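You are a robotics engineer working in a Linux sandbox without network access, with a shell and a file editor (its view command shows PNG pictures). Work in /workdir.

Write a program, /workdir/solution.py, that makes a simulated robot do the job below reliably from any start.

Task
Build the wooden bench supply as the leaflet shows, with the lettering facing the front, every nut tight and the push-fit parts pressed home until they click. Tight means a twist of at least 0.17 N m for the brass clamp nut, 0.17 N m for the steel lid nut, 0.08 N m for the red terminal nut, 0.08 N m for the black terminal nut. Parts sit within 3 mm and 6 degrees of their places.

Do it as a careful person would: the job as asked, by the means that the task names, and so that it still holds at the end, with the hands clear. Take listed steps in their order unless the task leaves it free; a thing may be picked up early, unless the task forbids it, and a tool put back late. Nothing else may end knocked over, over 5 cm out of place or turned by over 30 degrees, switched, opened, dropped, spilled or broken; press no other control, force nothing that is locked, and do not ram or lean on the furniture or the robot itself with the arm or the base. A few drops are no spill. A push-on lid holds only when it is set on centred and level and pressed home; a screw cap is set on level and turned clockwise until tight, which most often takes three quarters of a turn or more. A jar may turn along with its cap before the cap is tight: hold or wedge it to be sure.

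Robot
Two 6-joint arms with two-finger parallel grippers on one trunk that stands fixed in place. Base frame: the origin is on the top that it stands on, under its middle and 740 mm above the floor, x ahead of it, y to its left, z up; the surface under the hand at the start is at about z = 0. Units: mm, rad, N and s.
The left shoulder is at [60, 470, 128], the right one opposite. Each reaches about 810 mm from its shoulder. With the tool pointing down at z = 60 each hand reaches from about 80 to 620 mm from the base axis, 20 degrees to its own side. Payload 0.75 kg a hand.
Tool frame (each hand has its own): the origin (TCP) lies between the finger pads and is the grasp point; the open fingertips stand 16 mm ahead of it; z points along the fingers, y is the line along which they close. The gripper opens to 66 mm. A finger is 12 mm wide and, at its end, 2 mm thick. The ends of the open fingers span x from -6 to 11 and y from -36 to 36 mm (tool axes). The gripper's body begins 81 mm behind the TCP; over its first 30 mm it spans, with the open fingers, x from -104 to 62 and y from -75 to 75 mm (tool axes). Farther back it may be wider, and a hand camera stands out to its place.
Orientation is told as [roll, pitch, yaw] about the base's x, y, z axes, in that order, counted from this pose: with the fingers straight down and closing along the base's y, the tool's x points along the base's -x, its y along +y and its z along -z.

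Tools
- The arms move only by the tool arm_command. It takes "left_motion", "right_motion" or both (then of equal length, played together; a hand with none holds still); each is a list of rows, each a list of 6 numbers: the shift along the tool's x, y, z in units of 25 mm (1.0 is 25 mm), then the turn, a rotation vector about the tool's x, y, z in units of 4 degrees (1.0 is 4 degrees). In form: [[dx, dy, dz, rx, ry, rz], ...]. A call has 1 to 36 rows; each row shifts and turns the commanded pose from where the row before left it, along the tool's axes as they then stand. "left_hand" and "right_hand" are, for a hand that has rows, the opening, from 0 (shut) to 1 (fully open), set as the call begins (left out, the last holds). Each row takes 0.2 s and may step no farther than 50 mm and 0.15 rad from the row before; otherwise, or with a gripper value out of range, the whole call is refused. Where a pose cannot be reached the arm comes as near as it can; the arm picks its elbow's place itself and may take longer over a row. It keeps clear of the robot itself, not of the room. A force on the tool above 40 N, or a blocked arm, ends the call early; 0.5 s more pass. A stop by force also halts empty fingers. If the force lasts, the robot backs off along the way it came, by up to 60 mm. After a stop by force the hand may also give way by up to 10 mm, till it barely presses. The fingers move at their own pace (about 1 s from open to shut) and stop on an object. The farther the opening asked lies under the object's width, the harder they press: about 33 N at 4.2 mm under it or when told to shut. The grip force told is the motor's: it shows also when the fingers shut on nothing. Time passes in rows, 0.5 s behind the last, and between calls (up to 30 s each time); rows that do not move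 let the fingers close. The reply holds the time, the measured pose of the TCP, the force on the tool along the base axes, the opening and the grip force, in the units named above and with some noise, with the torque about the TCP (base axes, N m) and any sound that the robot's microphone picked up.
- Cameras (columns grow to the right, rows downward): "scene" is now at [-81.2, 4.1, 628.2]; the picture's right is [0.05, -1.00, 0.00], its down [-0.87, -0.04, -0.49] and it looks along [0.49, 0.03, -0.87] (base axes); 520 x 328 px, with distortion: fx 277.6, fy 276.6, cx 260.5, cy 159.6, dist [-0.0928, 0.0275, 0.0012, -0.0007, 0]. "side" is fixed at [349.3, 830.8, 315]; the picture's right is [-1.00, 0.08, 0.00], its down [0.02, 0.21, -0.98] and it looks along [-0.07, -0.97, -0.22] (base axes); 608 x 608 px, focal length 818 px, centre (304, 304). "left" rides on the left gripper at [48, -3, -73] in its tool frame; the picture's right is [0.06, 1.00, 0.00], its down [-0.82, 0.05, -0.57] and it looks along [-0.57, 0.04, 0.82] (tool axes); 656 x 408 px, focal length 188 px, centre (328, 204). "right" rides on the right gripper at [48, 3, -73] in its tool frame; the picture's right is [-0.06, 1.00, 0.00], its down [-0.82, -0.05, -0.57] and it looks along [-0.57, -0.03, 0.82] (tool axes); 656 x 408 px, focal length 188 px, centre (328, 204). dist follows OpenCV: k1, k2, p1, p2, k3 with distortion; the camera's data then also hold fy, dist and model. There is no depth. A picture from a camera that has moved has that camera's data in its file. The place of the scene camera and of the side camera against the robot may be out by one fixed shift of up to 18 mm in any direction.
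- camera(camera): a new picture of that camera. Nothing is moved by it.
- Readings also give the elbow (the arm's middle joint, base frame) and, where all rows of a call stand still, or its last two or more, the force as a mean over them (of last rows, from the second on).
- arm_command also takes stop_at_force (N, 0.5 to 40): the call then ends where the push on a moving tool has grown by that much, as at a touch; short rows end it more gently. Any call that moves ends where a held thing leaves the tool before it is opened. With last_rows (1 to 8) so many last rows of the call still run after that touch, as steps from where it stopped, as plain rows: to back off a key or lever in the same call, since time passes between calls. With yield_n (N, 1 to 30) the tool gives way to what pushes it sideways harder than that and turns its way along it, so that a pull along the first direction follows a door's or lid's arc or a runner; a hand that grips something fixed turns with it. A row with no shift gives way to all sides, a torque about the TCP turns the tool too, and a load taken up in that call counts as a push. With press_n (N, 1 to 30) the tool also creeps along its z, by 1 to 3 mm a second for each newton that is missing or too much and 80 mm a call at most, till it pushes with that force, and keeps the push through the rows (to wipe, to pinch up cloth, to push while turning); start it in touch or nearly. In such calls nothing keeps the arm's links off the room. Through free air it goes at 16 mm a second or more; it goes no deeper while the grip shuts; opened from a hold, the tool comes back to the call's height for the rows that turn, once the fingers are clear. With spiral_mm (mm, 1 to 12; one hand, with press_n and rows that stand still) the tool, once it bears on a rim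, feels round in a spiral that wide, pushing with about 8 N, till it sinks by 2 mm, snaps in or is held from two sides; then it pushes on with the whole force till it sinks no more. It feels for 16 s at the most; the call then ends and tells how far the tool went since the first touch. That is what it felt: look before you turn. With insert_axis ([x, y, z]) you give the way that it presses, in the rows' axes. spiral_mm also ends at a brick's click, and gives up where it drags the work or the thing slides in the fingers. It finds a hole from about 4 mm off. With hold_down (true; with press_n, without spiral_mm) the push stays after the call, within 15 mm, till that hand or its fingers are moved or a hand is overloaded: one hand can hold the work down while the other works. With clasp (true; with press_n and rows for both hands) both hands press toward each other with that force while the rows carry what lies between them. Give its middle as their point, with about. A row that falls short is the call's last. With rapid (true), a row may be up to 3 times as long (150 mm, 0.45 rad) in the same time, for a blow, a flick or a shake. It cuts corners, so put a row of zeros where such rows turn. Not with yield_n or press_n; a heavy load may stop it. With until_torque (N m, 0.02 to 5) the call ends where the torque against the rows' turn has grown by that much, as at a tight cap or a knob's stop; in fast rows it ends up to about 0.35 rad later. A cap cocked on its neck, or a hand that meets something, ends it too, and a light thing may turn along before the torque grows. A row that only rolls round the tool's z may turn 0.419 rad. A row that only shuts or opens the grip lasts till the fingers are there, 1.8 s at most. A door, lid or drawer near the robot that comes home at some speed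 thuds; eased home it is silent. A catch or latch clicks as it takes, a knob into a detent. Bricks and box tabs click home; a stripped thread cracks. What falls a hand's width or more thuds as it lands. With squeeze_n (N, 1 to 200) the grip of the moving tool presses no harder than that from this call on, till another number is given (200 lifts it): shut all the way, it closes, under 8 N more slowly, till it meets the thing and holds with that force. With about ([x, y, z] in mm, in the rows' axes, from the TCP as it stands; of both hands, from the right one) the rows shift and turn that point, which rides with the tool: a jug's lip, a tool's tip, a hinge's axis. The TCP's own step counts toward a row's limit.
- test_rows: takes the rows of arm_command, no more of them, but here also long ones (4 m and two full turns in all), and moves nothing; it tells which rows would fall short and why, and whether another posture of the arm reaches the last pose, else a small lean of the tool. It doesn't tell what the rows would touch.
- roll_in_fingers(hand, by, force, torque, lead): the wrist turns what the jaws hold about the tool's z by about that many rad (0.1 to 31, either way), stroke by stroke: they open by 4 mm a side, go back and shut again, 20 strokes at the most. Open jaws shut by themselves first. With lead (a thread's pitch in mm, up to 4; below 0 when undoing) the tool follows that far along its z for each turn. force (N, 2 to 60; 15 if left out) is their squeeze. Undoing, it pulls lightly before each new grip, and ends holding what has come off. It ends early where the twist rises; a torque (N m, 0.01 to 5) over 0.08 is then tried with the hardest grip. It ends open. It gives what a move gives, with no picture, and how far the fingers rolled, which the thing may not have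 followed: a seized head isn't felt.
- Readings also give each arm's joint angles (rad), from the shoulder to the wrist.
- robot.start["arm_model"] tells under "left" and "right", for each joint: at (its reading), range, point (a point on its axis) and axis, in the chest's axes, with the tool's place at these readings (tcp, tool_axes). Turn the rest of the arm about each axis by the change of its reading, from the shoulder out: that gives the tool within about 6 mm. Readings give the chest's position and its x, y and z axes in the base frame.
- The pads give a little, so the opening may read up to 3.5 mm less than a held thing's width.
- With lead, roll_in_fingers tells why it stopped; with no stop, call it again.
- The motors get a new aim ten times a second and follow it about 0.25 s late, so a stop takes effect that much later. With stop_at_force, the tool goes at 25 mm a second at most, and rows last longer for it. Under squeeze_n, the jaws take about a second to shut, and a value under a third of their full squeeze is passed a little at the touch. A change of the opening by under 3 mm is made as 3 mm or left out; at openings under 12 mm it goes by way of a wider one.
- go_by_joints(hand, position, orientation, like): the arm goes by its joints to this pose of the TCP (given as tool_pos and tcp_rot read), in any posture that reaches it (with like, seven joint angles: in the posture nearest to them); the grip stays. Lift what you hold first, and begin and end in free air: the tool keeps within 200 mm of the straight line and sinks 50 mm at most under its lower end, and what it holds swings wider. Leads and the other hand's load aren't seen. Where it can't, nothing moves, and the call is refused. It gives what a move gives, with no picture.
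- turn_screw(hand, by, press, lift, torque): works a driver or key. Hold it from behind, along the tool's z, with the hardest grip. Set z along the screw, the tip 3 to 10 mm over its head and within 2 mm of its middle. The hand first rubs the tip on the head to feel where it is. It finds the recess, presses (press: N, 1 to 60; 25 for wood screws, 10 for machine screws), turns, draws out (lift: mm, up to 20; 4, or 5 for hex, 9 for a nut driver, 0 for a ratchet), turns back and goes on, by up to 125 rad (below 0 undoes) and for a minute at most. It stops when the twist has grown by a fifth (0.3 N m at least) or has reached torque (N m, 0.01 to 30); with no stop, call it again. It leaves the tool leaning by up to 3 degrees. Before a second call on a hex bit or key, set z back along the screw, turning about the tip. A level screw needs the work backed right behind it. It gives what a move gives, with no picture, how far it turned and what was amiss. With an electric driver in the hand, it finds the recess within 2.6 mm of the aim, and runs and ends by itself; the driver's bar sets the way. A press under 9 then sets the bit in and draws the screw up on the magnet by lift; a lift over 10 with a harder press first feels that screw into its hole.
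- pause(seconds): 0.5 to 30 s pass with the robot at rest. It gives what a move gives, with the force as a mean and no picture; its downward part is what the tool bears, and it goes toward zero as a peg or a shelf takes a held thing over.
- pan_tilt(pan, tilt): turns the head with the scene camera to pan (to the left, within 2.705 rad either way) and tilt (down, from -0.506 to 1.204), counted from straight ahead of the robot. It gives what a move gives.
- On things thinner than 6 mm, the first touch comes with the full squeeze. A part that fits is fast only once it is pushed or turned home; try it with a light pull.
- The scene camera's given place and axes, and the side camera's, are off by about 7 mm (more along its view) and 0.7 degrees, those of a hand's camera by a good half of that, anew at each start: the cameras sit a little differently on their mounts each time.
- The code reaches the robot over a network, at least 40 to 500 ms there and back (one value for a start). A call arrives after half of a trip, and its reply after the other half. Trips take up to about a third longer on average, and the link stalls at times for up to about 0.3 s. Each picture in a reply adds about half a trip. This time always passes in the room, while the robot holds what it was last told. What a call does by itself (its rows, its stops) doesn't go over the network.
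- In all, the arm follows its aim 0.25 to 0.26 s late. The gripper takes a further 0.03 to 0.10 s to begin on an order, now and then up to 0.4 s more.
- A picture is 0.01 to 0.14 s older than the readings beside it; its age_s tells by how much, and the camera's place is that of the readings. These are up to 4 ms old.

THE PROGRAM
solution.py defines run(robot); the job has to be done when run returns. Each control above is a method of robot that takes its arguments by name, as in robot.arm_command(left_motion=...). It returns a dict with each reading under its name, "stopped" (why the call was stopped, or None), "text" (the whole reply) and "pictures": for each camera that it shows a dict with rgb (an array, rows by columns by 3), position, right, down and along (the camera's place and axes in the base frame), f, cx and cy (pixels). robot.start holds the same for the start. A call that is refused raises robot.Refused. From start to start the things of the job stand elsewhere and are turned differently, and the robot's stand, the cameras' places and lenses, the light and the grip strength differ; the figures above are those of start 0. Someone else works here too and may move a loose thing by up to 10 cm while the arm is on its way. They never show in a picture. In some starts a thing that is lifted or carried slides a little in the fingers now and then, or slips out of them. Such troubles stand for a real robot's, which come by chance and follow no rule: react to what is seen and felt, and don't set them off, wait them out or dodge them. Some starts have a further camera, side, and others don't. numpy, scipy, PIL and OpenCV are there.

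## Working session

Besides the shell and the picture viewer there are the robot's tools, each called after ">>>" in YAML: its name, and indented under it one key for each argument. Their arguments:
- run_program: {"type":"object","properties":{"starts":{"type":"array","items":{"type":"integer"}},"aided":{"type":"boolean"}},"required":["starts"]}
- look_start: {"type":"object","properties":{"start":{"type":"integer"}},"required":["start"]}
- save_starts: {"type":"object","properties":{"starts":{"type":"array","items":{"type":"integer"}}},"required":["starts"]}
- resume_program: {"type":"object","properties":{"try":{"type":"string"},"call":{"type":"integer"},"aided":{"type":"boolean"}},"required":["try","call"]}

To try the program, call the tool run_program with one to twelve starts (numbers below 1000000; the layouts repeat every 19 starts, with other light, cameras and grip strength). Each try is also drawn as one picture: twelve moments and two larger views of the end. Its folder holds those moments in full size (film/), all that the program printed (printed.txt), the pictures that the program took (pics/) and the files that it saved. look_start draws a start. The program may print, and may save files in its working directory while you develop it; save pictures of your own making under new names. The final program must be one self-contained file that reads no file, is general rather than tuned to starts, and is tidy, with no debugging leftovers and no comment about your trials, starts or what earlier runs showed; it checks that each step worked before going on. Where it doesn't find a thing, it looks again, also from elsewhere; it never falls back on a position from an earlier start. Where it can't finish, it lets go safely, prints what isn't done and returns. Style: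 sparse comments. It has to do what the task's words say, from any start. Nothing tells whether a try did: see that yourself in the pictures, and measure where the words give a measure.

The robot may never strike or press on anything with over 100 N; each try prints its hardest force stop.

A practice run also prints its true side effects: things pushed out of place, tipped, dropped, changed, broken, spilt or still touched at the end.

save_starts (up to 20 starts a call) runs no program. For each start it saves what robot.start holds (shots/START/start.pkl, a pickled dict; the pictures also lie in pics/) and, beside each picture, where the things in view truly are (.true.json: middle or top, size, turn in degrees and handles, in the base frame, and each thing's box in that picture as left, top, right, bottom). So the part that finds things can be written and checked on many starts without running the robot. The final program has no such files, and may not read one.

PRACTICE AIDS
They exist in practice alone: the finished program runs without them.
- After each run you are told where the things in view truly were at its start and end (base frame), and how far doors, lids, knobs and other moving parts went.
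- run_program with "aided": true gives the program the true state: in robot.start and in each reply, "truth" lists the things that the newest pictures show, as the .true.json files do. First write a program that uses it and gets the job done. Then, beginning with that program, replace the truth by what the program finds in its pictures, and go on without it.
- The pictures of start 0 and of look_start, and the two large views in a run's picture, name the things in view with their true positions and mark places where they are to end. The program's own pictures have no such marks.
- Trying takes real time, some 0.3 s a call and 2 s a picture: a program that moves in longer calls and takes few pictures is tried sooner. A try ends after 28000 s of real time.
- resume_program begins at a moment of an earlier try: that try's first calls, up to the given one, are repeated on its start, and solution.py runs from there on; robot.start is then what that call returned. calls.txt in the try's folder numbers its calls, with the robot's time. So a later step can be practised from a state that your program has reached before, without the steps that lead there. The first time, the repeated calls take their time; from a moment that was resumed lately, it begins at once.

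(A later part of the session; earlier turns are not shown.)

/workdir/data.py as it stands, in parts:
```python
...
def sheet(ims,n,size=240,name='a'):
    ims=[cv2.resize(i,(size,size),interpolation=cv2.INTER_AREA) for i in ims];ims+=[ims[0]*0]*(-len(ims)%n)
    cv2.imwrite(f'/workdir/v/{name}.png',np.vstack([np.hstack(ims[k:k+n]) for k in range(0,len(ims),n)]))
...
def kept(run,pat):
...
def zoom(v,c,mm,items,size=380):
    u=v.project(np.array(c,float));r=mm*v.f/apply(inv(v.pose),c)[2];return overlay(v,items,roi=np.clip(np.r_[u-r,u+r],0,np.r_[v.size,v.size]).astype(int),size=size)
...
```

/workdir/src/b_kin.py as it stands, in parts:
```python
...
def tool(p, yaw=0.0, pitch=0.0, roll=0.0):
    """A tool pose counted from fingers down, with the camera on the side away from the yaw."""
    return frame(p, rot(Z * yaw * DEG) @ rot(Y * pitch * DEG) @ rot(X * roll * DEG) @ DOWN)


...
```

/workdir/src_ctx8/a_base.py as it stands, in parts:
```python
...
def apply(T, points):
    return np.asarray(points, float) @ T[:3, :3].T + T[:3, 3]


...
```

```bash
cd /workdir && cat src/m_seat.py src/n_job.py
```

```text
# ---------------------------------------------------------------- seating and fixing parts

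PROBES = [(0, 0), (0, 0), *circle(0, 0, 1.4, 6), (0, 0), *circle(0, 0, 2.6, 9)]
EFFORTS = [(2, 0), (4, 0), (5, 1.2), (8, 2), (11, 2)]
PITCH, STROKES = 1.0, 26


class Assembly(Hands):
    """Bringing a held part onto its seat and fixing it there."""

    def observe(self, arm):
        view = arm.look()
        self.check_hold(arm, view, pushed=True)
        self.track(arm.held.host, [view], 1.5, search=False)
        if arm.held.thin:
            self.watch(arm)

    def watch(self, arm):
        """Has the other hand see from the side how a panel hangs over the case."""
        part, case, watcher = arm.held, self.world.case, self.other(arm)
        if watcher.parked:
            post = self.planner.lookout(watcher, arm)
            if not post:
                return
            watcher.grip(66)
            self.go(watcher, *post)
        view = watcher.look()
        view.hide([*watcher.bulk, *arm.bulk])
        others = [*self.world.near(case.middle, 200, case, *self.world.members[0]), (part.shape, part.pose)]
        fit = Fit(self.world.work(), [view], case.pose, belief((3, 3, 2), (0.5, 0.5, 1)), others)
        if fit.score > 0.25:
            view.pose, view.tool = case.pose @ inv(fit.pose) @ view.pose, arm.pose
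            self.check_hold(arm, view)

    @staticmethod
    def seat_pose(arm):
        """The tool's pose at which the held part sits on its seat."""
        return arm.held.seated @ inv(arm.held.local)

    def present(self, arm):
        """Brings the held part over its seat, with a first look at the work from a safe height."""
        part = arm.held
        self.park(self.other(arm))
        part.turn, = self.planner.seating(arm, part, arm.hold)[1] or (part.turn,)
        rise, views = part.entry + 16, []
        safe = self.world.case.top - apply(part.seated, part.shape.corners)[:, 2].min()
        for height in (safe, rise) if safe > rise + 20 else (rise,):
            for view in self.look_beside(arm, self.seat_pose(arm), height):
                self.check_hold(arm, view)
                views.append(view)
            if views:
                self.track(self.world.case, views)
        views.append(self.look_down(arm, self.seat_pose(arm), rise))
        self.check_hold(arm, views[-1])
        self.track(part.host, views[-3 if part.name == 'lid' else -2:], search=len(views) == 1)
        if part.thin:
            self.watch(arm)

    def engage(self, arm):
        """Feels the held part into the mouth of its seat."""
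        part = self.link.awaited = arm.held
        deep = part.entry - part.lead
        arm.line(raised(self.seat_pose(arm), part.entry + 9), 4.0)
        for k, probe in enumerate(PROBES):
            arm.close_in(shift(*probe, part.entry) @ self.seat_pose(arm), part.local[:3, 3], 3.0, 0.6, 7)
            arm.dip(np.clip(part.height - max(deep, part.entry - 2.5), 1, 9), 2)
            for mm, newtons, wiggle in ((0.5, 2.5, 2.5), (2, 5, 0), (2, 6, 2))[:3 if k % 3 == 1 else 2]:
                if part.height > deep and not part.fast:
                    arm.dip(mm, newtons, wiggle)
            if part.height < max(part.entry - 1.5, part.inside + 1) or k % 3 == 0:
                self.observe(arm)
            if part.fast or part.height < part.inside and part.lift < part.inside + max(0.4 * part.lead, 0.8):
                return
            arm.dip(-5)
        raise Trouble(f'the {part.name} would not go in')

    def lower(self, arm):
        """Takes an engaged part down its guide, and eases it on where it sticks."""
        part, stalls = arm.held, 0
        for _ in range(30):
            before = part.height
            if before < part.drop + 1.0 or stalls == len(EFFORTS):
                return
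            if before > part.drop + 7 and stalls < 2:
                arm.line(raised(self.seat_pose(arm), max(before - 8, part.drop + 4)), 3.0, free=False)
                stalls = 1
            else:
                arm.dip(min(before - part.drop, 6), *EFFORTS[stalls])
            stalls = 0 if before - part.height > 4 else stalls + 1
            if stalls == 3 and part.height > part.drop + 4:
                self.observe(arm)
                arm.line(raised(self.seat_pose(arm), part.height + 1), 3.0, free=False)

    @staticmethod
    def push(arm, part, travel, most):
        """Pushes harder and harder, until the part clicks, the fingers slide or the force is at its limit."""
        for newtons, wiggle in ((5, 0), (10, 0), (13, 1), (18, 0), (23, 0), (27, 0), (31, 0), (36, 0), (42, 0), (50, 0)):
            if part.fast or arm.get('ft_force')[2] > most or travel() < -2:
                break
            if not arm.dip(np.clip(travel(), 0, 2 if newtons > 5 else 8), newtons, wiggle):
                break

    def let_go(self, arm):
        part = arm.held
        self.release(arm, part.host)
        part.pose = raised(part.seated, 0 if part.fast else max(part.height, 0))
        arm.lift(max(part.top - arm.pose[2, 3] + 24, 30))

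    def press(self, part, most):
        """Presses a part down with the fingertips; returns the arm that did it."""
        options = [(g.cost + reach_cost(arm.hand, part.pose @ g.pose), arm, g) for arm in self.arms for g in press_grips(part)]
        plan = cheapest(options, lambda arm, g: self.planner.crowding(part, part.pose, g, g.width))[1]
        if not plan:
            raise Trouble(f'the {part.name} cannot be pressed')
        arm, grip = plan
        self.inspect(part, self.approach(arm, part, grip))
        arm.grip(grip.width)
        arm.line(raised(part.pose @ grip.pose, 8), 6.0)
        arm.close_in(part.pose @ grip.pose, within=0.8, tries=4)
        bottom = (part.seated @ grip.pose)[2, 3] - 3.5
        self.push(arm, part, lambda: max(arm.pose[2, 3] - bottom, 0), most)
        arm.relax()
        arm.lift(30)
        return arm

    def inspect(self, part, views):
        """Sees how a part lies on its seat."""
        case, covers = self.world.case, part.name == 'lid'
        if covers:
            seen = self.fit(part, views, belief((6, 6, 3), 3), part.pose, spans=(12, 6, 3)).pose
            case.pose = shift(*seen[:2, 3], case.pose[2, 3]) @ spin(Z, heading(seen[:3, 0]))
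        self.track(part.host, views, 2.0, search=not covers)
        prior = belief((1.5, 1.5, 3), (2, 2, 0.1 if part.turns is ANY_TURN else 2))
        guesses = [raised(part.seated, z) for z in {3, round(part.height), *range(0, int(part.entry), 6)}]
        fit = max((self.fit(part, views, prior, g, spans=(6, 3, 2)) for g in guesses), key=lambda f: f.score)
        part.pose = fit.pose
        if fit.score < 0.08 or not part.engaged:
            part.lose()
            raise Trouble(f'the {part.name} is not on its seat')
        return fit

    def seen_home(self, arm, part, mm, degrees):
        arm.grip(66)
        self.inspect(part, [arm.look(), *self.look_beside(arm, arm.pose, 0)])
        _, high, turned = part.misfit(part.pose)
        return high < mm and turned < degrees

    def secure(self, part):
        """Presses a part that was let go, until it is heard or seen to be home."""
        for most, mm in ((12 + 4 * part.thin, 2.0), (20 + 4 * part.thin, 2.6)) if part.way == 'set' else ((29, None), (37, 1.5)):
            arm = self.press(part, most)
            if part.fast or mm and self.seen_home(arm, part, mm, 4.5):
                return
        raise Trouble(f'the {part.name} did not go home')

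    def nut_height(self, arm, nut):
        """Looks at a nut that stands free on its stud."""
        view = arm.look()
        self.track(nut.host, [view], 2.0)
        guesses = [nut.pose, *(raised(nut.seated, z) for z in np.arange(0, nut.entry + 2, 2))]
        fits = [self.fit(nut, [view], belief((0.4, 0.4, 2.5), 0.3), g, spans=(4, 2)) for g in guesses]
        nut.pose = max(fits, key=lambda f: f.score - 0.005 * abs(nut.misfit(f.pose)[1] - nut.height)).pose
        height = nut.height
        nut.pose = raised(nut.seated, max(height, 0))
        return height

    def screw(self, arm, nut):
        """Runs an engaged nut down stroke by stroke, until it twice resists on its seat."""
        height, grip, resisted = nut.height, arm.hold, False
        askew = gap6(inv(grip.pose), nut.local)
        centred = norm(askew[:2]) < 1.3 and tilt_of(nut.pose[:3, 2], -arm.pose[:3, 2]) < 4
        for k in range(STROKES):
            start = arm.rolled
            if k > 2 and height > nut.drop - 0.8:
                arm.dip(0.5, 4, 1.5, gap=0)
            tight = centred and self.stroke(arm, nut, height)
            height -= PITCH * (arm.rolled - start) / (2 * np.pi)
            nut.attach(nut.host, raised(nut.seat, max(height, 0)))
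            arm.held, centred = None, True
            arm.relax()
            if tight:
                arm.grip(grip.width + 8)
                if resisted:
                    return arm.lift(30)
            arm.roll(-ROLL, gap=grip.width + 8)
            height = self.nut_height(arm, nut)
            resisted = tight and height < 1.8
            self.regrip(arm, nut, grip)
        raise Trouble(f'the {nut.name} did not come tight')

    def regrip(self, arm, nut, grip):
        T = nut.pose @ grip.pose
        T = T @ spin(Z, heading(T[:3, :3].T @ arm.pose[:3, 0]))
        if norm(gap6(arm.pose @ shift(z=12), T @ shift(z=12))[:3] * (1, 1, 0.5)) > 0.9 or tilt_of(T[:3, 2], arm.pose[:3, 2]) > 2:
            arm.close_in(T, within=0.5, tries=3)
        arm.held = nut
        nut.attach(arm)

    def stroke(self, arm, nut, height):
        """Turns a nut, slowly where it may meet its seat; tells whether it bore its torque with a margin."""
        quick = min(arm.rolled + (height - 0.9) / PITCH * 2 * np.pi, ROLL)
        arm.dip(0.5, 5, gap=0)
        free = arm.roll(max(quick, arm.rolled + 0.1), 0.2, still=2, until_torque=0.12)
        if free and height > 1.5:
            arm.drags.append(arm.twist)
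        drag = np.median(arm.drags or [0.11])
        while arm.rolled < ROLL - 0.35 and nut.misfit(nut.pose)[0] < 3:
            if (not free or arm.twist > drag + 0.07) and self.tighten(arm, nut, drag):
                return True
            free = arm.roll(min(arm.rolled + 1, ROLL), 0.06, until_torque=0.07)
        return False

    @staticmethod
    def tighten(arm, nut, drag):
        """Turns on in small steps while the twist beyond the wrist's own drag is short of the nut's torque."""
        arm.dip(0, 6)
        aim, most = arm.rolled + 0.02, 0.0
        for _ in range(5):
            aim += 0.04
            arm.roll(aim, 0.04, still=3)
            most = max(most, arm.twist - drag)
            if most > 1.2 * nut.torque + 0.05:
                break
        return most > nut.torque
# ---------------------------------------------------------------- the job

ATTEMPTS = 7


class Job(Assembly):
    def prepare(self):
        world = self.world
        world.case.pose, views = calibrate(self.link, self.arms, world.case.shape)
        views += self.survey()
        for arm in self.arms:
            own = [view for view in views if view.arm is arm]
            gains = white_balance(own)
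            arm.gains = arm.gains * gains
            for view in own:
                view.balance(gains)
        ELBOW_OUT['right'] = max(ELBOW_OUT['right'], wall_distance(views) - 560)
        world.add_fixture('leaflet', leaflet_solids(Mosaic(views, 0)))
        Finder(world, views).find_all()

    def fit_part(self, part, afresh):
        """Takes a part from wherever it is to its seat and fixes it there; afresh, it is first drawn out of that seat."""
        if part.local is None:
            self.find(part)
        resumed = part.engaged and not isinstance(part.parent, Arm) and (part.way == 'screw' or not afresh)
        if resumed:
            part.turn = min(part.turns, key=lambda turn: abs(wrap(heading((inv(part.host.pose) @ part.pose)[:3, 0]) - turn)))
            if part.way == 'push':
                return self.secure(part)
        plan = resumed and self.planner.direct(part)[1]
        if plan:
            arm, grip = plan
            self.inspect(part, self.approach(arm, part, grip))
            self.pick(arm, part, grip)
        else:
            if not any(arm.held for arm in self.arms):
                self.slide_case()
            arm = self.take(part)
            self.present(arm)
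            self.engage(arm)
        if part.way == 'push':
            self.push(arm, part, lambda: part.height, 24)
        else:
            self.lower(arm)
        if part.way == 'screw':
            return self.screw(arm, part)
        self.park(self.other(arm))
        self.let_go(arm)
        if not (part.fast or part.way == 'set' and not part.thin and self.seen_home(arm, part, 1.8, 2.4)):
            self.secure(part)

    def back_off(self):
        """Leaves in its seat whatever has got there, and lifts the hands clear."""
        for arm in self.arms:
            with contextlib.suppress(Trouble):
                if arm.held is self.world.case:
                    self.release(arm)
                elif arm.held and (arm.held.engaged or arm.held.fast):
                    self.let_go(arm)
                elif not arm.parked:
                    arm.relax()
                    if not arm.held:
                        arm.grip(arm.gap + 8)
                    arm.lift(np.clip(200 - arm.pose[2, 3], 0, 45))

    def install(self, part):
        """Fits a part, and tries again from whatever state a mishap leaves."""
        for attempt in range(ATTEMPTS):
            try:
                if attempt % 3 == 2 and isinstance(part.parent, Arm):
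                    self.stow(part.parent)
                self.fit_part(part, attempt % 3 == 0)
                break
            except Trouble as trouble:
                print(f'While fitting the {part.name}: {trouble}.')
                self.back_off()
            if part.fast:
                break
        else:
            raise Trouble(f'the {part.name} could not be fitted')
        part.attach(part.host, part.seat @ spin(Z, part.turn))
        part.done, self.link.awaited = True, None

    def finish(self):
        """Lays down what the hands still hold and takes them clear."""
        self.back_off()
        for arm in self.arms:
            with contextlib.suppress(Trouble):
                if arm.held:
                    self.stow(arm)
                self.park(arm)
        left = [part.name for part in self.world.parts if not part.done]
        print('Not done: ' + ', '.join(left) + '.' if left else 'The bench supply is built.')


def run(robot):
    job = Job(robot)
    try:
        job.prepare()
        for part in job.world.parts:
            job.install(part)
    except Trouble as trouble:
        print(f'Stopped: {trouble}.')
    finally:
        job.finish()
```

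```bash
cd /workdir && cat xskill.py e9.py nt.sh res.sh rd2.py; cat off.py | head -50
```

```text
import traceback
def safe(f,*a,**k):
    try: return f(*a,**k)
    except Overtime: raise
    except Exception: note('HOOK',traceback.format_exc()[-300:])
def hook(cls,name,after,before=lambda *a,**k:None):
    f=getattr(cls,name)
    def g(*a,**k):
        b=safe(before,*a,**k);r=f(*a,**k);safe(after,r,b,*a,**k);return r
    setattr(cls,name,g)
JOB=[None]
def N(): return '#%d'%JOB[0].link.robot.n
def perr(p): return g6(np.eye(4),inv(p.seated)@p.pose)
def keep(name,V,**more):
    os.makedirs('k',exist_ok=True);W=JOB[0].world
    pickle.dump(dict(views=[pack(v,name) for v in V],poses=[None if t.local is None else t.pose for t in W.things],held=[isinstance(t.parent,Arm) for t in W.things],truth=JOB[0].link.robot.truth,**more),open(f'k/{JOB[0].link.robot.n:04d}_{name.replace(" ","_")}.pkl','wb'))
def _m(ok,P0,job,p,V,*a,**k):
    s=Finder(job.world,V).judge(p,p.pose)[0];shot(f'{p.name} pick {s:.2f} {N()}',V,[(p.shape,p.pose)]);note(N(),f' measure {p.name} {ok} {s:.2f}',g6(P0,p.pose));keep('measure '+p.name,V,before=P0)
hook(Hands,'measure',_m,lambda job,p,*a,**k:p.pose)
def _t(F,P0,job,p,V,*a,**k): shot(p.name+' host %.2f '%F.score+N(),V,[(p.shape,p.pose)]);note(N(),f'   track {p.name} {F.score:.2f} n{F.count:.0f}',g6(P0,p.pose))
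hook(Hands,'track',_t,lambda job,p,*a,**k:p.pose)
def _h(F,L,job,arm,v,**k): p=arm.held;shot(p.name+' held %.2f '%F.score+N(),[v],[(p.shape,v.tool@p.local)]);note(N(),f'   hold {F.score:.2f}',g6(L,p.local),arm.get('finger_gap'));keep('hold '+p.name,[v],before=L,local=p.local)
hook(Hands,'check_hold',_h,lambda job,arm,v,**k:arm.held.local)
def _c(e,n,arm,*a,**k):
    if arm.held: note(N(),f'  close_in({arm.link.robot.n-n})',perr(arm.held) if hasattr(arm.held,'seat') else '')
hook(Arm,'close_in',_c,lambda arm,*a,**k:arm.link.robot.n)
hook(Arm,'dip',lambda r,b,arm,mm,*a,**k:(mm>0.5 or not k) and note(N(),'     dip %.1f'%mm,*a,perr(arm.held)[:3] if arm.held else arm.pose[:3,3],arm.get('ft_force').round(),extra(arm.link.reply)))
hook(Assembly,'observe',lambda r,b,job,arm,*a,**k:note('     seen',perr(arm.held),verdict(job,arm.held)))
hook(Assembly,'present',lambda r,b,job,arm,*a,**k:note(N(),'presented',perr(arm.held),verdict(job,arm.held)))
hook(Arm,'roll',lambda r,b,arm,to,*a,**k:arm.held and note(N(),'     roll %.2f lag %.3f tw %.2f'%(arm.rolled,SIDE[arm.hand]*arm.aim[5]-arm.rolled,arm.twist),perr(arm.held)[:3],arm.get('ft_force').round(),arm.get('finger_gap'),extra(arm.link.reply)[:70]))
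def truths(p): return [t for t in JOB[0].link.robot.truth if t['name']==NAMES.get(p.name)]
hook(Assembly,'nut_height',lambda r,b,job,arm,p:note(N(),'   nut at %.1f'%r,[t['foot_top_z'] for t in truths(p)]))
def _i(F,b,job,p,V): shot(p.name+' inspect %.2f '%F.score+N(),V,[(p.shape,p.pose)]);note(N(),'  inspect %.2f'%F.score,perr(p),verdict(job,p))
hook(Assembly,'inspect',_i,lambda job,p,V:keep('inspect '+p.name,V))
def _f(r,b,job,p,arm,g,*a): note(N(),'fetch',p.name,arm.hand,r,'lean %.0f'%tilt_of(arm.pose[:3,2],-Z),g6(inv(g.pose),p.local) if r else '')
hook(Hands,'fetch',_f)
for _n in('put_down','hand_over','find','find_case','press','lower'): hook(Job,_n,lambda r,b,job,*a,_n=_n,**k:note(N(),_n,'done'))
def _s(r,b,arm,*a,**k):
    e=extra(arm.link.reply)
    if e and 'torque grew' not in e and not e.startswith(('right joints','left joints')): note(N(),'      !',e[:200])
hook(Arm,'send',_s)
hook(Assembly,'present',lambda *a:None,lambda job,arm:save(job,'held%d'%job.world.parts.index(arm.held)))
import collections
STAT=collections.Counter()
for _c,_n in((Job,'put_down'),(Job,'find'),(Job,'press'),(Job,'find_case'),(Job,'stroke'),(Job,'fetch')): hook(_c,_n,lambda *a,**k:None,lambda *a,_n=_n,**k:STAT.update([_n]))
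hook(Arm,'close_in',lambda r,b,arm,T,*a,**k:a[1:2]==(3.0,) and STAT.update(['probe']))
def verdict(job,p):
    "true misfit of a part, in the case's frame"
    r=job.link.robot;c=[t for t in r.truth if t['name']==NAMES['case']];U=truths(p)
    if not c or not U: return ''
    C=tpose(c[0]);S=inv(job.world.case.pose)@p.seated;k=apply(S,p.shape.corners);m=(k.min(0)+k.max(0))/2
    t=min(U,key=lambda t:norm(apply(inv(C),t['centre'])-m));d=apply(inv(C),t['centre'])-m
    return 'true %.0f %.0f %.0f yaw %s tilt %s'%(*d,'-' if p.turns is ANY_TURN else round(wrap(t['yaw']-c[0]['yaw'])),t['tilt'])+(' h%.0f'%np.diff(t['foot_top_z'])[0])*int(p.thin)
def _d(r,t0,job,p):
    line=' '.join([N(),p.name,'snap'*p.fast,verdict(job,p),'%.0fs'%(time.time()-t0),*(f'{k}{v}' for k,v in STAT.items() if v>1 or k not in('fetch','probe'))]);STAT.clear()
    print(line,file=open('sum.txt','a'));note('==',line);save(job,'done%d'%job.world.parts.index(p))
hook(Job,'install',_d,lambda job,p:time.time())
_fit=Job.fit_part
def _fp(job,p,a):
    try: return _fit(job,p,a)
    except Trouble as e: note(N(),'TROUBLE',e);print(N(),p.name,'TROUBLE',e,file=open('sum.txt','a'));raise
Job.fit_part=_fp
import sys
def print(*a,file=None,_p=print,**k): _p(*a,file=file or open('said.txt','a'),**k)
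def say(*a): sys.stdout.write(' '.join(map(str,a))+'\n')
def begin(robot):
    if os.path.exists('/workdir/resume.txt'):
        JOB[0]=restore(robot,open('/workdir/resume.txt').read().strip());return JOB[0]
    job=JOB[0]=Job(Spy(robot));job.prepare();print('missing',[p.name for p in job.world.parts if p.local is None],ELBOW_OUT);save(job,'prep');return job
SKIP=()
def run(robot):
    t0=time.time();job=begin(robot);LIMIT[0]=t0+5400
    for k,p in enumerate(job.world.parts):
        if not p.done and k not in SKIP:
            LIMIT[0]=min(time.time()+1200,t0+5400)
            try: job.install(p)
            except Exception as e:
                say(N(),p.name,type(e).__name__,'' if isinstance(e,(Trouble,Overtime)) else traceback.format_exc()[-400:]);return
    job.finish();say('built %.0f s'%(time.time()-t0))
#!/bin/bash
# nt.sh run from to [filter-out]
awk -v a=$2 -v b=$3 '{if (match($0,/^#[0-9]+/)) n=substr($0,2,RLENGTH-1)+0; if(n>=a&&n<=b) print}' /workdir/runs/*$1/notes.txt | grep -v "${4:-^ck}" | sed 's/  */ /g; s/\[ /[/g; s/-0\. /0 /g; s/\. / /g; s/\.\]/]/g' | cut -c1-120
#!/bin/bash
# res.sh run tag script : resume from a checkpoint
cd /workdir; p=$(ls -d runs/$1* | tail -1); echo /workdir/$p/ck_$2.pkl > resume.txt; python3 build.py xdev.py xskill.py $3
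python3 -c "
import pickle;print('$p'[5:],pickle.load(open('$p/ck_$2.pkl','rb'))['n'])"
import pickle,numpy as np,sys,glob
np.set_printoptions(precision=2,suppress=True,linewidth=200)
f=open(sorted(glob.glob('/workdir/runs/*'+sys.argv[1]))[-1]+'/rec.pkl','rb');a0,b0=map(int,sys.argv[2:4])
while True:
    try: n,k,a,r=pickle.load(f)
    except EOFError: break
    if a0<=n<=b0:
        h='left' if 'left_motion' in a else 'right'
        print(n,h[0],*(len(y) if x.endswith('motion') else f'{x[-6:]}={y:.2f}' for x,y in a.items()),np.array(r[h+'_tool_pos']),np.delete(r[h+'_joint angles'],2),np.array(r[h+'_ft_force']).round(),r[h+'_finger_gap'],(r['stopped'] or '')[:30])
import pickle,os,sys
from build import source
exec(source()+open('/workdir/xdev.py').read())
class Dummy:
    Refused=RuntimeError
    start=pickle.load(open('/workdir/shots/0/start.pkl','rb'))
def offline(path): return load_job(Job(Dummy()),pickle.load(open(path,'rb')))
```

```bash
cd /workdir && for s in 78 79 80; do echo "== $s"; head -8 runs/036_start$s/sum.txt; done; ./nt.sh 036_start78 489 546
```

```text
== 78
#174 transformer  true -0 0 -0 yaw - tilt 0 88s press1
#215 disc  true -0 0 -0 yaw - tilt 0 94s
#352 brass nut  true -0 0 -0 yaw - tilt 0 321s fetch2 put_down1 stroke8
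#435 board  true 0 -0 1 yaw 0 tilt 2 132s press2
#489 heat sink snap true -1 0 -0 yaw 0 tilt 0 80s
#544 capacitor TROUBLE the capacitor is not on its seat
#602 capacitor TROUBLE the capacitor was not found
#660 capacitor TROUBLE the capacitor was not found
== 79
#165 transformer  true -0 0 -0 yaw - tilt 0 96s
#222 disc  true -1 1 -0 yaw - tilt 0 87s
#351 brass nut  true 0 0 -0 yaw - tilt 0 294s stroke8
#407 board  true -0 -0 0 yaw -1 tilt 1 81s
#480 heat sink snap true -0 -0 -0 yaw -1 tilt 0 104s
#592 capacitor TROUBLE the capacitor is not on its seat
#686 capacitor TROUBLE the capacitor is not on its seat
#798 capacitor TROUBLE the capacitor is not on its seat
== 80
#158 transformer  true -0 0 -0 yaw - tilt 0 93s
#222 disc  true 0 1 -0 yaw - tilt 0 85s
#377 brass nut  true 0 0 -0 yaw - tilt 0 317s fetch3 put_down1 find1 stroke8
#598 board  true 1 -0 0 yaw 0 tilt 1 580s probe17
#654 heat sink snap true 1 -0 -0 yaw 0 tilt 0 93s
#710 capacitor TROUBLE the capacitor is not on its seat
#768 capacitor TROUBLE the capacitor was not found
#847 capacitor TROUBLE the capacitor is not on its seat
#495 measure capacitor True 0.60 [-0.1 -1.1 -1 -2.4 1.8 0.4]
#504 hold 0.41 [-1.5 0.1 0.2 0 -0.5 0.3] 20.4
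#504 fetch capacitor left True lean 5 [-2.1 0.1 -0.1 0 -0.9 0.3]
#506 hold 0.42 [-0.1 0.1 0.1 0 -0.3 0 ] 20.4
#518 hold 0.60 [-0.7 0.2 -1 0.1 0 0 ] 20.4
#518 hand_over done
#520 hold 0.34 [0 0.1 -0.1 0 -0.1 0 ] 20.4
#520 track case 0.50 n827 [-0.7 -0.4 -2.1 -1.9 0.1 0.5]
#522 hold 0.37 [0 0 0 0 0.1 0 ] 20.4
#522 track case 0.49 n1755 [-0.1 -0.2 0.2 0 0.1 0 ]
#524 hold 0.33 [-0.3 0 0.1 0 -0.5 0 ] 20.4
#524 track board 0.42 n1814 [0.5 0.3 -0.8 0 -0.1 0.6]
#524 presented [-0.4 -2.3 23.3 -0.4 0.7 -0.8] true 1 -3 26 yaw 5 tilt 2
#530 close_in(5) [-0.7 0.6 8.1 0.4 0.5 0 ]
#531 dip 4.6 2 [1.4 -0.7 2 ] [-1 -4 2] 
#532 hold 0.24 [0 0 0 0 0.1 0 ] 20.4
#532 track board 0.38 n993 [0.1 -0.1 0.7 0.3 0.2 0 ]
 seen [1.4 -0.8 1.3 0.1 -0.8 -0.1] true 3 -2 4 yaw 5 tilt 0
#533 dip 1.3 5 0 [1.3 -0.8 1.3] [-2 -6 8] 
#534 dip 1.3 10 0 [0.9 -0.5 1.3] [-3 -6 16] 
#535 dip 1.3 13 1 [0.9 -1.1 -0.8] [2 3 17] 
#536 dip 0.0 18 0 [1.2 -1.2 -3.7] [0 -2 20] 
#544 track board 0.48 n1903 [-0.6 0.2 -0.1 -0.1 -0.5 0.1]
#544 TROUBLE the capacitor is not on its seat
```

```bash
cd /workdir && for s in 79 80 81 82; do echo "== $s"; n=$(grep "heat sink" runs/036_start$s/sum.txt | tail -1 | sed 's/#\([0-9]*\).*/\1/'); m=$(grep "capacitor TROUBLE" runs/036_start$s/sum.txt | head -1 | sed 's/#\([0-9]*\).*/\1/'); ./nt.sh 036_start$s $n $m "hold \|track" ; done; for s in 76 83; do grep capacitor runs/036_start$s/sum.txt; done; ls runs/036_start78/o | sed -n '1,400p' | grep -i capa | head -30
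```

```text
== 79
 ! case moved [-7 0 2] by call 496
#506 measure capacitor True 0.54 [-0.7 0.2 -1 4.1 -0.1 0.4]
#506 fetch capacitor left False lean 17 
#511 measure capacitor True 0.56 [0.9 1.8 -2.3 2 0.1 0.5]
#511 fetch capacitor left False lean 21 
#516 measure capacitor True 0.56 [-0.5 -2 2.3 0 10.2 2.6]
#526 fetch capacitor left True lean 11 [0.3 0.1 -1 0 0 -0.1]
#533 close_in(4) [-51.2 -183.6 -10.5 66.5 -74.6 -75 ]
#534 dip 5.0 2 [-50.6 -183.5 -12.7] [1 2 8] 
#537 put_down done
#542 measure capacitor True 0.63 [1.4 1.9 1 -0.5 16.4 0.4]
#551 fetch capacitor left True lean 16 [-1 0 -0.5 0 -0.7 -0.6]
#566 hand_over done
ck held5 566
#572 presented [0.3 2.3 20.5 0.1 1 0.4] true 3 3 23 yaw -12 tilt 1
#577 close_in(4) [-0.6 0.7 7.4 0.2 0.1 0.1]
#578 dip 3.9 2 [-0.9 -0.3 1.5] [-3 -5 3] 
 seen [-1.1 0 1.5 -0.2 0.3 0.1] true 1 -0 4 yaw -12 tilt 1
#580 dip 1.5 5 0 [-1.2 0.1 1.4] [1 3 9] 
#581 dip 1.4 10 0 [-1.3 0.2 1.4] [-4 -8 10] 
#582 dip 1.4 13 1 [-2.8 1 1.3] [-3 -7 17] 
#583 dip 1.3 18 0 [-4 1 -2.7] [-4 -11 21] 
#592 TROUBLE the capacitor is not on its seat
== 80
#660 measure capacitor True 0.65 [-0.4 -0.3 -0.6 4.7 6.1 0.3]
#672 fetch capacitor left True lean 9 [0.7 0.1 0.2 0 -0.3 0.3]
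#686 hand_over done
ck held5 686
#692 presented [-2.7 2.4 23.6 -0.4 1.5 -0.4] true 0 2 26 yaw -9 tilt 2
#696 close_in(3) [-0.9 -0.3 8.2 0.3 0.4 -0.1]
#697 dip 4.7 2 [0.9 -1 1.7] [-4 -4 4] 
 seen [1.3 -0.6 2.3 -0.2 -0.7 -0.1] true 3 -1 4 yaw -8 tilt 0
#699 dip 2.3 5 0 [1.2 -0.6 2.2] [-4 -5 9] 
#700 dip 2.0 10 0 [1.1 -0.6 2.1] [-2 -4 18] 
#701 dip 2.0 13 1 [0 -0.1 1.9] [-3 -4 19] 
#702 dip 1.9 18 0 [0 -0.1 1.6] [-3 -6 25] 
#710 TROUBLE the capacitor is not on its seat
== 81
#476 measure capacitor True 0.58 [-0.4 -1.2 3.1 6.9 6.8 0.7]
#476 fetch capacitor right False lean 9 
#481 measure capacitor True 0.51 [0.3 0 -1 1.8 1.8 0.5]
#492 fetch capacitor right True lean 16 [3 0.1 1.1 0 0.1 -0.2]
#507 hand_over done
ck held5 507
#513 presented [0.5 2.5 23.1 0.4 -0.3 1 ] true -1 2 27 yaw 11 tilt 0
#517 close_in(3) [0.4 0.9 8.1 0.2 -0.5 -0.1]
#518 dip 4.6 2 [-0.2 0.8 2.3] [0 -2 2] 
 seen [-0.1 1.4 3.2 -0.2 0.1 0.1] true -1 -0 6 yaw 10 tilt 0
#520 dip 3.2 5 0 [-0.7 1.2 1.9] [-2 6 8] 
#521 dip 1.9 10 0 [-0.7 1.2 1.9] [-2 6 15] 
#522 dip 1.9 13 1 [-0.4 1.3 1.5] [0 2 17] 
#523 dip 1.5 18 0 [-0.6 1.2 0.5] [-2 4 21] 
#524 dip 0.5 23 0 [-0.9 0.8 -6.9] [-2 3 21] 
#532 TROUBLE the capacitor is not on its seat
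== 82
#510 measure capacitor True 0.61 [-0.3 0.1 1.6 -9.4 6.8 -0.3]
#510 fetch capacitor left False lean 8 
#515 measure capacitor True 0.59 [0.1 0.3 -0.2 -3.9 2.9 0.2]
#526 fetch capacitor left True lean 9 [-1.7 0.1 0 0 -0.3 0.3]
#544 hand_over done
ck held5 544
#550 presented [-3.1 2.3 22.1 0.1 1.9 -0.2] true -2 2 25 yaw -24 tilt 2
#555 close_in(4) [0.1 0.5 7.7 0.3 0.1 0 ]
#556 dip 4.2 2 [-0.2 0.4 4.2] [0 0 1] 
#557 dip 0.5 2.5 2.5 [2 2 1.8] [1 -1 2] 
 seen [2.5 1.7 1.9 -0.3 -0.5 -0.4] true 3 2 4 yaw -25 tilt 0
#559 dip 1.9 5 0 [2.3 1.7 1.9] [-2 -4 5] 
#560 dip 1.9 10 0 [2.2 1.8 1.8] [-3 -7 12] 
#561 dip 1.8 13 1 [-1.6 1.8 0.9] [0 0 14] 
#562 dip 0.9 18 0 [-1 1.8 -3.4] [-2 -3 18] 
#570 TROUBLE the capacitor is not on its seat
#438 capacitor snap true -1 0 -0 yaw 1 tilt 0 128s press1
#555 capacitor snap true 0 -1 -0 yaw -2 tilt 0 103s press1
077_capacitor.png
078_capacitor.png
079_capacitor.png
080_capacitor.png
081_capacitor.png
083_capacitor.png
085_capacitor.png
087_capacitor.png
```

```bash
cd /workdir && cat data.py | head -70; cat xdev.py; ls runs/036_start79/k | grep -i capa
```

```text
import os
from dev import *
def rpose(r,h): return frame(r[h+'_tool_pos'],Rotation.from_euler('xyz',r[h+'_tcp_rot']).as_matrix()@DOWN)
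def load(path):
    S,tr=pickle.load(open(path+'/shots.pkl','rb'))
    for s in S: s['pic']['rgb']=cv2.imdecode(s['pic']['rgb'],1)
    return S,tr
def tpose(t): return shift(*t['centre'][:2])@spin(Z,t['yaw'])
def mask(v,T,gap):
    uv=np.mgrid[2:408:4,2:656:4][::-1].reshape(2,-1).T
    hit=cast_all(v,[(fingers(gap),T)],uv)[3].reshape(102,164)>=0
    v.blind=cv2.resize(cv2.dilate(hit.astype(np.uint8),np.ones((3,3))),(656,408),interpolation=cv2.INTER_NEAREST)
def balance(views):
    M=Mosaic(views,0,step=6);g=M.rgb[M.seen];g=g[(g[:,1]>g[:,0]*1.05)&(g[:,1]>g[:,2]*.97)&(g.min(1)>50)];return np.float32(MAT_COLOUR/np.median(g,0))
def views12(st):
    S,tr=load(f'runs/012_start{st}');C=pickle.load(open(f'v/cal{st}.pkl','rb'))[0];V=[]
    for s,c in zip(S[1:],C):
        if s['tag']=='gap': continue
        v=View(s['pic']);v.pose=c[2];v.hand=s['h'];mask(v,c[3],66);V.append(v)
    for h in SIDE:
        g=balance([v for v in V if v.hand==h])
        for v in V:
            if v.hand==h: v.balance(g)
    return V,tr
def crop(v,c,half,size=300):
    u=v.project(np.array(c,float));z=apply(inv(v.pose),c)[2];r=half*v.f/z
    M=np.array([[-size/2/r,0,size/2+u[0]*size/2/r],[0,-size/2/r,size/2+u[1]*size/2/r]])
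    return np.clip(cv2.warpAffine(v.rgb,M,(size,size),flags=cv2.INTER_CUBIC),0,255).astype(np.uint8)[...,::-1].copy()
def nearest(V,c,n,r=20):
    V=[v for v in V if v.sees(v.project(np.array(c)+r*np.array([[0,0,0],[1,0,0],[-1,0,0],[0,1,0],[0,-1,0]]))).all()]
    return sorted(V,key=lambda v:norm(v.pose[:3,3]-c))[:n]
def named(tr,n): return [t for t in tr if n in t['name']][0]
def rectify(v,T,x0,x1,y0,y1,z,s=8,grid=10):
    x,y=np.meshgrid(np.arange(x0,x1,1/s),np.arange(y1,y0,-1/s));uv=v.project(apply(T,np.dstack([x,y,x*0+z]))).astype(np.float32)
    im=np.clip(cv2.remap(v.rgb,uv,None,cv2.INTER_CUBIC),0,255).astype(np.uint8)[...,::-1].copy()
    if grid:
        for a in range(int(np.ceil(x0/grid))*grid,int(x1),grid):
            cv2.putText(im,str(a),(int((a-x0)*s)-8,10),0,.33,(0,255,255),1)
            for b in range(int(np.ceil(y0/grid))*grid,int(y1),grid): cv2.drawMarker(im,(int((a-x0)*s),int((y1-b)*s)),(0,255,255),0,4)
        for b in range(int(np.ceil(y0/grid))*grid,int(y1),grid): cv2.putText(im,str(b),(0,int((y1-b)*s)+3),0,.33,(0,255,255),1)
    return im
def unpack(d):
    v=View(dict(rgb=cv2.imdecode(d['png'],1),f=d['f'],cx=d['centre'][0]+.5,cy=d['centre'][1]+.5,position=d['pose'][:3,3],right=d['pose'][:3,0],down=d['pose'][:3,1],along=d['pose'][:3,2]),d['gains'])
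    v.gains=d['gains'];v.tool,v.gap,v.tag,v.hand=d['tool'],d['gap'],d['tag'],d['h'];v.hide([(fingers(v.gap),v.tool)]);return v
def views(path,tag=None): return [unpack(d) for d in pickle.load(open(path+'/views.pkl','rb')) if tag is None or d['tag']==tag]
def truth_of(st,name):
    return [x for x in json.load(open(f'/workdir/shots/{st}/pics/000_scene.true.json'))['things'] if name in x['name']]
def seeing(V,c,r,n):
    W=[v for v in V if v.sees(v.project(c+r*np.array([[0,0,0],[1,0,0],[-1,0,0],[0,1,0],[0,-1,0]]))).all()]
    return sorted(W,key=lambda v:norm(v.pose[:3,3]-c))[:n]
def sheet(ims,n,size=240,name='a'):
    ims=[cv2.resize(i,(size,size),interpolation=cv2.INTER_AREA) for i in ims];ims+=[ims[0]*0]*(-len(ims)%n)
    cv2.imwrite(f'/workdir/v/{name}.png',np.vstack([np.hstack(ims[k:k+n]) for k in range(0,len(ims),n)]))
def survey_data(st):
    if st<19:
        V,tr=views12(st);return V,tr,None
    p=glob.glob(f'runs/*_start{st}/views.pkl')[-1][:-10];V=views(p);C,_,tr=pickle.load(open(p+'/truth.pkl','rb'))
    G=[]
    for h in SIDE:
        W=[v for v in V if v.hand==h];g=white_balance(W)
        for v in W: v.balance(g)
        G.append(g*W[0].gains)
    if os.environ.get('G'): print(st,G)
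    return V,tr,C
STS=[2,3,8,10,13,16,19,23,24,25,28,30,33]
def kept(run,pat):
    run=sorted(glob.glob('/workdir/runs/*'+run))[-1];out=[]
    for f in sorted(glob.glob(f'{run}/k/*{pat}*')):
        d=pickle.load(open(f,'rb'));d['views']=[unpack(v) for v in d['views']];W=World();d['file']=f.split('/')[-1][:-4]
        for t,T,h in zip(W.things,d['poses'],d['held']):
np.set_printoptions(precision=1,suppress=True,linewidth=200)
import pickle,os,re,time
NAMES={'transformer':'ring transformer','disc':'steel clamp disc','brass nut':'brass clamp nut','board':'green regulator board','heat sink':'finned heat sink','capacitor':'blue smoothing capacitor','back panel':'black back panel','front panel':'cream front panel','lid':'plywood supply lid','lid nut':'steel lid nut','voltmeter':'black panel voltmeter','outlet':'blue charging outlet','switch':'red rocker switch','knob':'white voltage knob','case':'plywood supply case'}
def pack(v,tag):
    return dict(tag=tag,h=v.arm.hand,png=cv2.imencode('.png',v.rgb)[1],gains=np.ones(3),pose=v.pose,tool=v.tool,gap=v.gap,f=v.f,centre=v.centre)
def g6(A,B): return gap6(A,B)*[1,1,1,1/DEG,1/DEG,1/DEG]
class Overtime(Exception): pass
LIMIT=[1e18]
class Spy:
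    def __init__(s,robot,n=0): s.r,s.n,s.start,s.Refused,s.truth,s.log=robot,n,robot.start,robot.Refused,robot.start.get('truth',[]),open('log.txt','w');s.rec=open('rec.pkl','wb')
    def __getattr__(s,k):
        def f(**a):
            if time.time()>LIMIT[0]: raise Overtime()
            s.n+=1;r=getattr(s.r,k)(**a)
            if k!='camera': pickle.dump((s.n,k,a,{x:y for x,y in r.items() if x not in('pictures','truth','text')}),s.rec);s.rec.flush()
            if r.get('truth'):
                s.truth=r['truth']
                for t in s.truth:
                    if 'case' in t['name']:
                        c=np.r_[t['centre'][:2],t['yaw']]
                        if 'c' in vars(s) and abs(c-s.c).max()>1.5: note('   ! case moved',c-s.c,'by call',s.n);abs(c-s.c).max()>8 and print('   ! case moved',c-s.c,'by call',s.n)
                        if 'c' not in vars(s) or abs(c-s.c).max()>1.5: s.c=c
            if re.search('crack|thud',r['text']): print('  #',s.n,extra(r)[-60:])
            if k!='camera': s.log.write(f"#{s.n} {k} { {x:(len(y) if x.endswith('motion') else y) for x,y in a.items()} }\n{r['text']}\n");s.log.flush()
            return r
        return f
def extra(r): return ' | '.join(l for l in r['text'].split('\n') if not re.match(r'(time_s|left[_ ]|right[_ ]|chest|head pan|stops so far|$)',l))
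def note(*a):
    with open('notes.txt','a') as f: print(*a,file=f)
SHOTS=[0]
def shot(name,views,items,size=330):
    ims=[]
    for view in views:
        uvs=[view.project(apply(T,Outline(view,s,T,(),1.5).points)) for s,T in items]
        u=uvs[0] if len(uvs[0]) else np.array([[0,0],view.size]);c=(u.min(0)+u.max(0))/2;r=max((u.max(0)-u.min(0)).max()/2+14,30);k=size/2/r
        im=cv2.warpAffine(np.clip(view.rgb[...,::-1],0,255).astype(np.uint8),np.array([[-k,0,size/2+c[0]*k],[0,-k,size/2+c[1]*k]]),(size,size),flags=cv2.INTER_CUBIC)
        for j,uv in enumerate(uvs):
            for p in np.rint((c-uv)*k+size/2).astype(int):
                if 0<=p.min() and p.max()<size: im[p[1],p[0]]=[(0,255,255),(255,0,255),(255,255,0)][j%3]
        for col,w in(((0,0,0),3),((255,255,255),1)): cv2.putText(im,name,(3,14),0,.45,col,w)
        ims.append(im)
    SHOTS[0]+=1;os.makedirs('o',exist_ok=True);cv2.imwrite(f'o/{SHOTS[0]:03d}_{name.split()[0]}.png',np.hstack(ims))
def save(job,tag):
    ids={id(t):k for k,t in enumerate(job.world.things+job.arms)}
    pickle.dump(dict(n=job.link.robot.n,arms=[{k:v for k,v in vars(a).items() if k not in('link','held','hold')} for a in job.arms],held=[ids.get(id(a.held)) for a in job.arms],holds=[a.hold and vars(a.hold) for a in job.arms],
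        things=[(ids.get(id(t.parent)),{k:v for k,v in vars(t).items() if k in('local','done','turn','fast','last_seen')}) for t in job.world.things],elbow=dict(ELBOW_OUT),
        leaflet=[(s.low,s.high) for t in job.world.things if t.name=='leaflet' for s in t.shape.solids]),open(f'ck_{tag}.pkl','wb'));note('ck',tag,job.link.robot.n)
def load_job(job,d):
    if d['leaflet']: job.world.add_fixture('leaflet',[Solid(a,b,WHITE) for a,b in d['leaflet']])
    allt=job.world.things+job.arms;ELBOW_OUT.update(d['elbow'])
    for a,v,h,g in zip(job.arms,d['arms'],d['held'],d['holds']):
        vars(a).update(v);a.held=None if h is None else allt[h]
        if g:
            a.hold=Grip.__new__(Grip);vars(a.hold).update(g)
            if h is not None and hasattr(allt[h],'seat'): a.hold=next((k for k in seat_grips(allt[h]) if np.allclose(k.pose,a.hold.pose)),a.hold)
    for t,(p,v) in zip(job.world.things,d['things']): vars(t).update(v);t.parent=None if p is None else allt[p]
    return job
def restore(robot,path):
    d=pickle.load(open(path,'rb'));spy=Spy(robot,d['n']);spy.start=dict(robot.start,pictures={h:spy.camera(camera=h)['pictures'][h] for h in SIDE})
    if 'left_tool_pos' not in spy.start: spy.start=dict(spy.pause(seconds=.5),pictures=spy.start['pictures'])
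    return load_job(Job(spy),d)
def tpose(t): return shift(*t['centre'][:2])@spin(Z,t['yaw'])
def from_truth(job,tr):
    W=job.world;tr=list(tr)
    for p in W.parts:
        t=next((t for t in tr if t['name']==NAMES.get(p.name)),None)
        if t is None: continue
        tr.remove(t);T=tpose(t)@shift(z=t['foot_top_z'][0])
        p.pose=T@{'board':shift(z=1.6),'lid':shift(z=7),'voltmeter':shift(z=14),'heat sink':shift(z=9)@spin(X,103)@shift(z=-12.5),'capacitor':shift(0,12.5,11)@spin(X,90),
          'switch':shift(z=7.7)@spin(Y,-82),'outlet':shift(0,-2,7.8)@spin(X,79)}.get(p.name,np.eye(4))
        if p.name=='front panel': W.rack.pose=tpose(t)
    for p in W.parts:
        if p.name in('heat sink','capacitor','switch','outlet') and p.local is not None:
            T=p.nearest_rest(p.pose);p.pose=raised(T,min(W.support(p,T),6))
def true_in_case(job,name):
    r=job.link.robot;r.camera(camera='scene');c=[t for t in r.truth if t['name']==NAMES['case']][0]
    return [(apply(inv(tpose(c)),t['centre']).round(1).tolist(),'yaw',round(wrap(t['yaw']-c['yaw'])),'tilt',t['tilt'],t['foot_top_z']) for t in r.truth if t['name']==NAMES[name]],c['centre'][:2],c['yaw']
def part(job,name,k=0): return [p for p in job.world.parts if p.name==name][k]
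0506_measure_capacitor.pkl
0511_measure_capacitor.pkl
0516_measure_capacitor.pkl
0526_hold_capacitor.pkl
0528_hold_capacitor.pkl
0542_measure_capacitor.pkl
0551_hold_capacitor.pkl
0553_hold_capacitor.pkl
0566_hold_capacitor.pkl
0568_hold_capacitor.pkl
0570_hold_capacitor.pkl
0572_hold_capacitor.pkl
0579_hold_capacitor.pkl
0592_inspect_capacitor.pkl
0635_measure_capacitor.pkl
0645_hold_capacitor.pkl
0647_hold_capacitor.pkl
0659_hold_capacitor.pkl
0661_hold_capacitor.pkl
0663_hold_capacitor.pkl
0665_hold_capacitor.pkl
0673_hold_capacitor.pkl
0686_inspect_capacitor.pkl
0727_measure_capacitor.pkl
0732_measure_capacitor.pkl
0737_measure_capacitor.pkl
0742_measure_capacitor.pkl
0751_hold_capacitor.pkl
0753_hold_capacitor.pkl
0769_hold_capacitor.pkl
0771_hold_capacitor.pkl
0773_hold_capacitor.pkl
0775_hold_capacitor.pkl
0786_hold_capacitor.pkl
0798_inspect_capacitor.pkl
```

```bash
cd /workdir && sed -n '70,200p' data.py; ls runs/036_start79/o | grep -i capa | head -16; python3 - <<'E'
import cv2,glob,numpy as np
fs=[f for f in sorted(glob.glob('/workdir/runs/036_start79/o/*capacitor*'))][5:14]
ims=[cv2.imread(f)[:, :330] if cv2.imread(f).shape[1]==330 else cv2.imread(f)[:, -330:] for f in fs]
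ims+= [ims[0]*0]*(-len(ims)%3)
cv2.imwrite('/workdir/v/a.png',np.vstack([np.hstack(ims[k:k+3]) for k in range(0,len(ims),3)]))
E
```

```text
        for t,T,h in zip(W.things,d['poses'],d['held']):
            t.local=None if h else T
            if h: d['part'],d['pose']=t,T
        d['W']=W;out.append(d)
    return out
def zoom(v,c,mm,items,size=380):
    u=v.project(np.array(c,float));r=mm*v.f/apply(inv(v.pose),c)[2];return overlay(v,items,roi=np.clip(np.r_[u-r,u+r],0,np.r_[v.size,v.size]).astype(int),size=size)
MN='MAT PINE FOAM CREAM WOOD BLACK WHITE STEEL BRASS COPPER RED BLUE NAVY GREEN HOLE DISPLAY'.split()
def explain(F):
    for o in F.outlines:
        uv=o.view.project(apply(F.pose,o.points));A,B=o.view.sample(uv-1.5*o.across),o.view.sample(uv+1.5*o.across);key=[tuple(sorted(c)) for c in np.where(o.known,o.colours,-1)]
        for k in sorted(set(key)):
            i=np.array([x==k for x in key]);flip=o.colours[i,0]>o.colours[i,1];a=np.where(flip[:,None],B[i],A[i]);b=np.where(flip[:,None],A[i],B[i])
            if i.sum()>8: print('  ',[MN[c] if c>=0 else '?' for c in k],i.sum(),'support %.2f'%o.support[i].mean(),np.median(a,0).round(),'%.2f'%(likeness(a,k[0]).mean()),np.median(b,0).round(),'%.2f'%likeness(b,k[1]).mean())
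075_capacitor.png
076_capacitor.png
077_capacitor.png
078_capacitor.png
079_capacitor.png
080_capacitor.png
081_capacitor.png
082_capacitor.png
083_capacitor.png
084_capacitor.png
086_capacitor.png
088_capacitor.png
090_capacitor.png
095_capacitor.png
096_capacitor.png
097_capacitor.png
```

View /workdir/v/a.png

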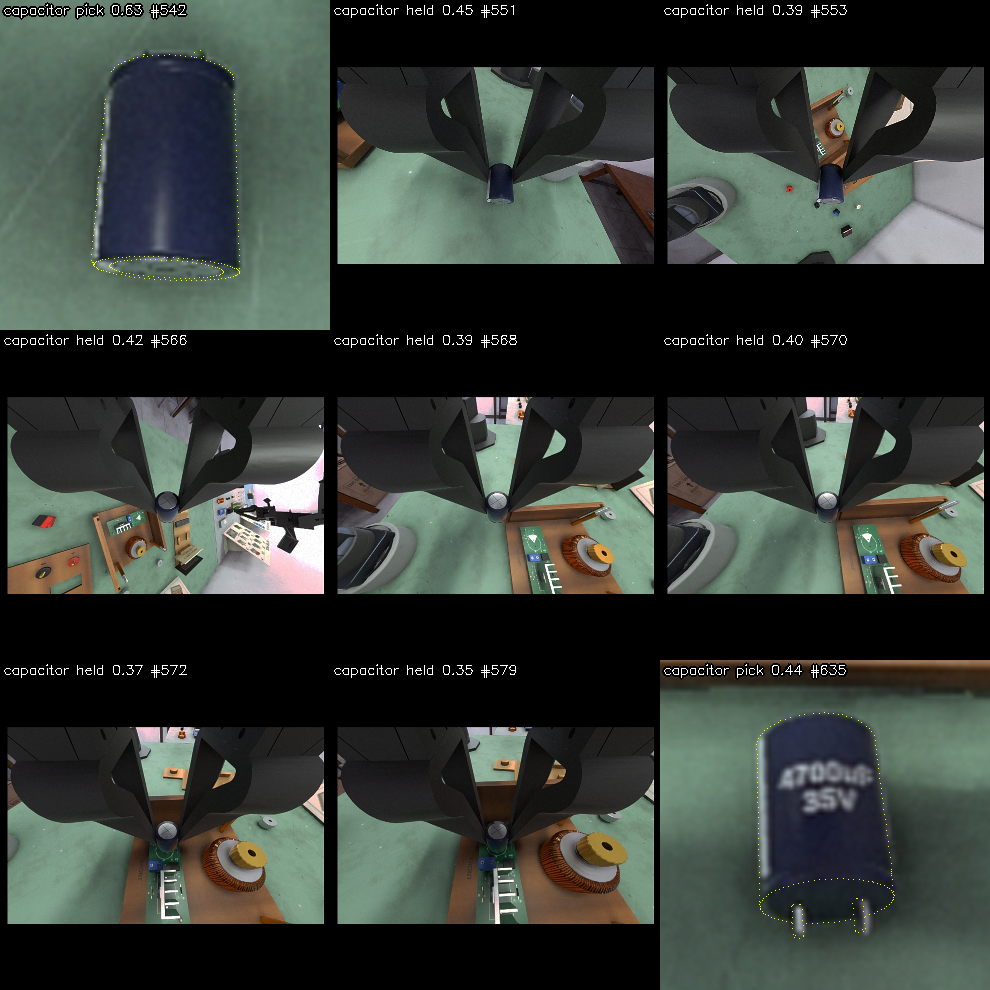

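```bash
cd /workdir && cat > t.py <<'E'
from data import *
ims=[]
for run,ns in(('036_start79',('0566','0572','0579')),('036_start82',('0544','0550','0558')),('036_start81',('0507','0513','0519'))):
    for n in ns:
        d=kept(run,n+'_hold')[0];v=d['views'][0];p=d['part'];T=v.tool@d['local']
        v.blind*=0
        ims.append(zoom(v,apply(T,(0,0,20)),24,[(p.shape,T)],400))
sheet(ims,3,400)
E
python3 t.py
```

```text
(no output)
```

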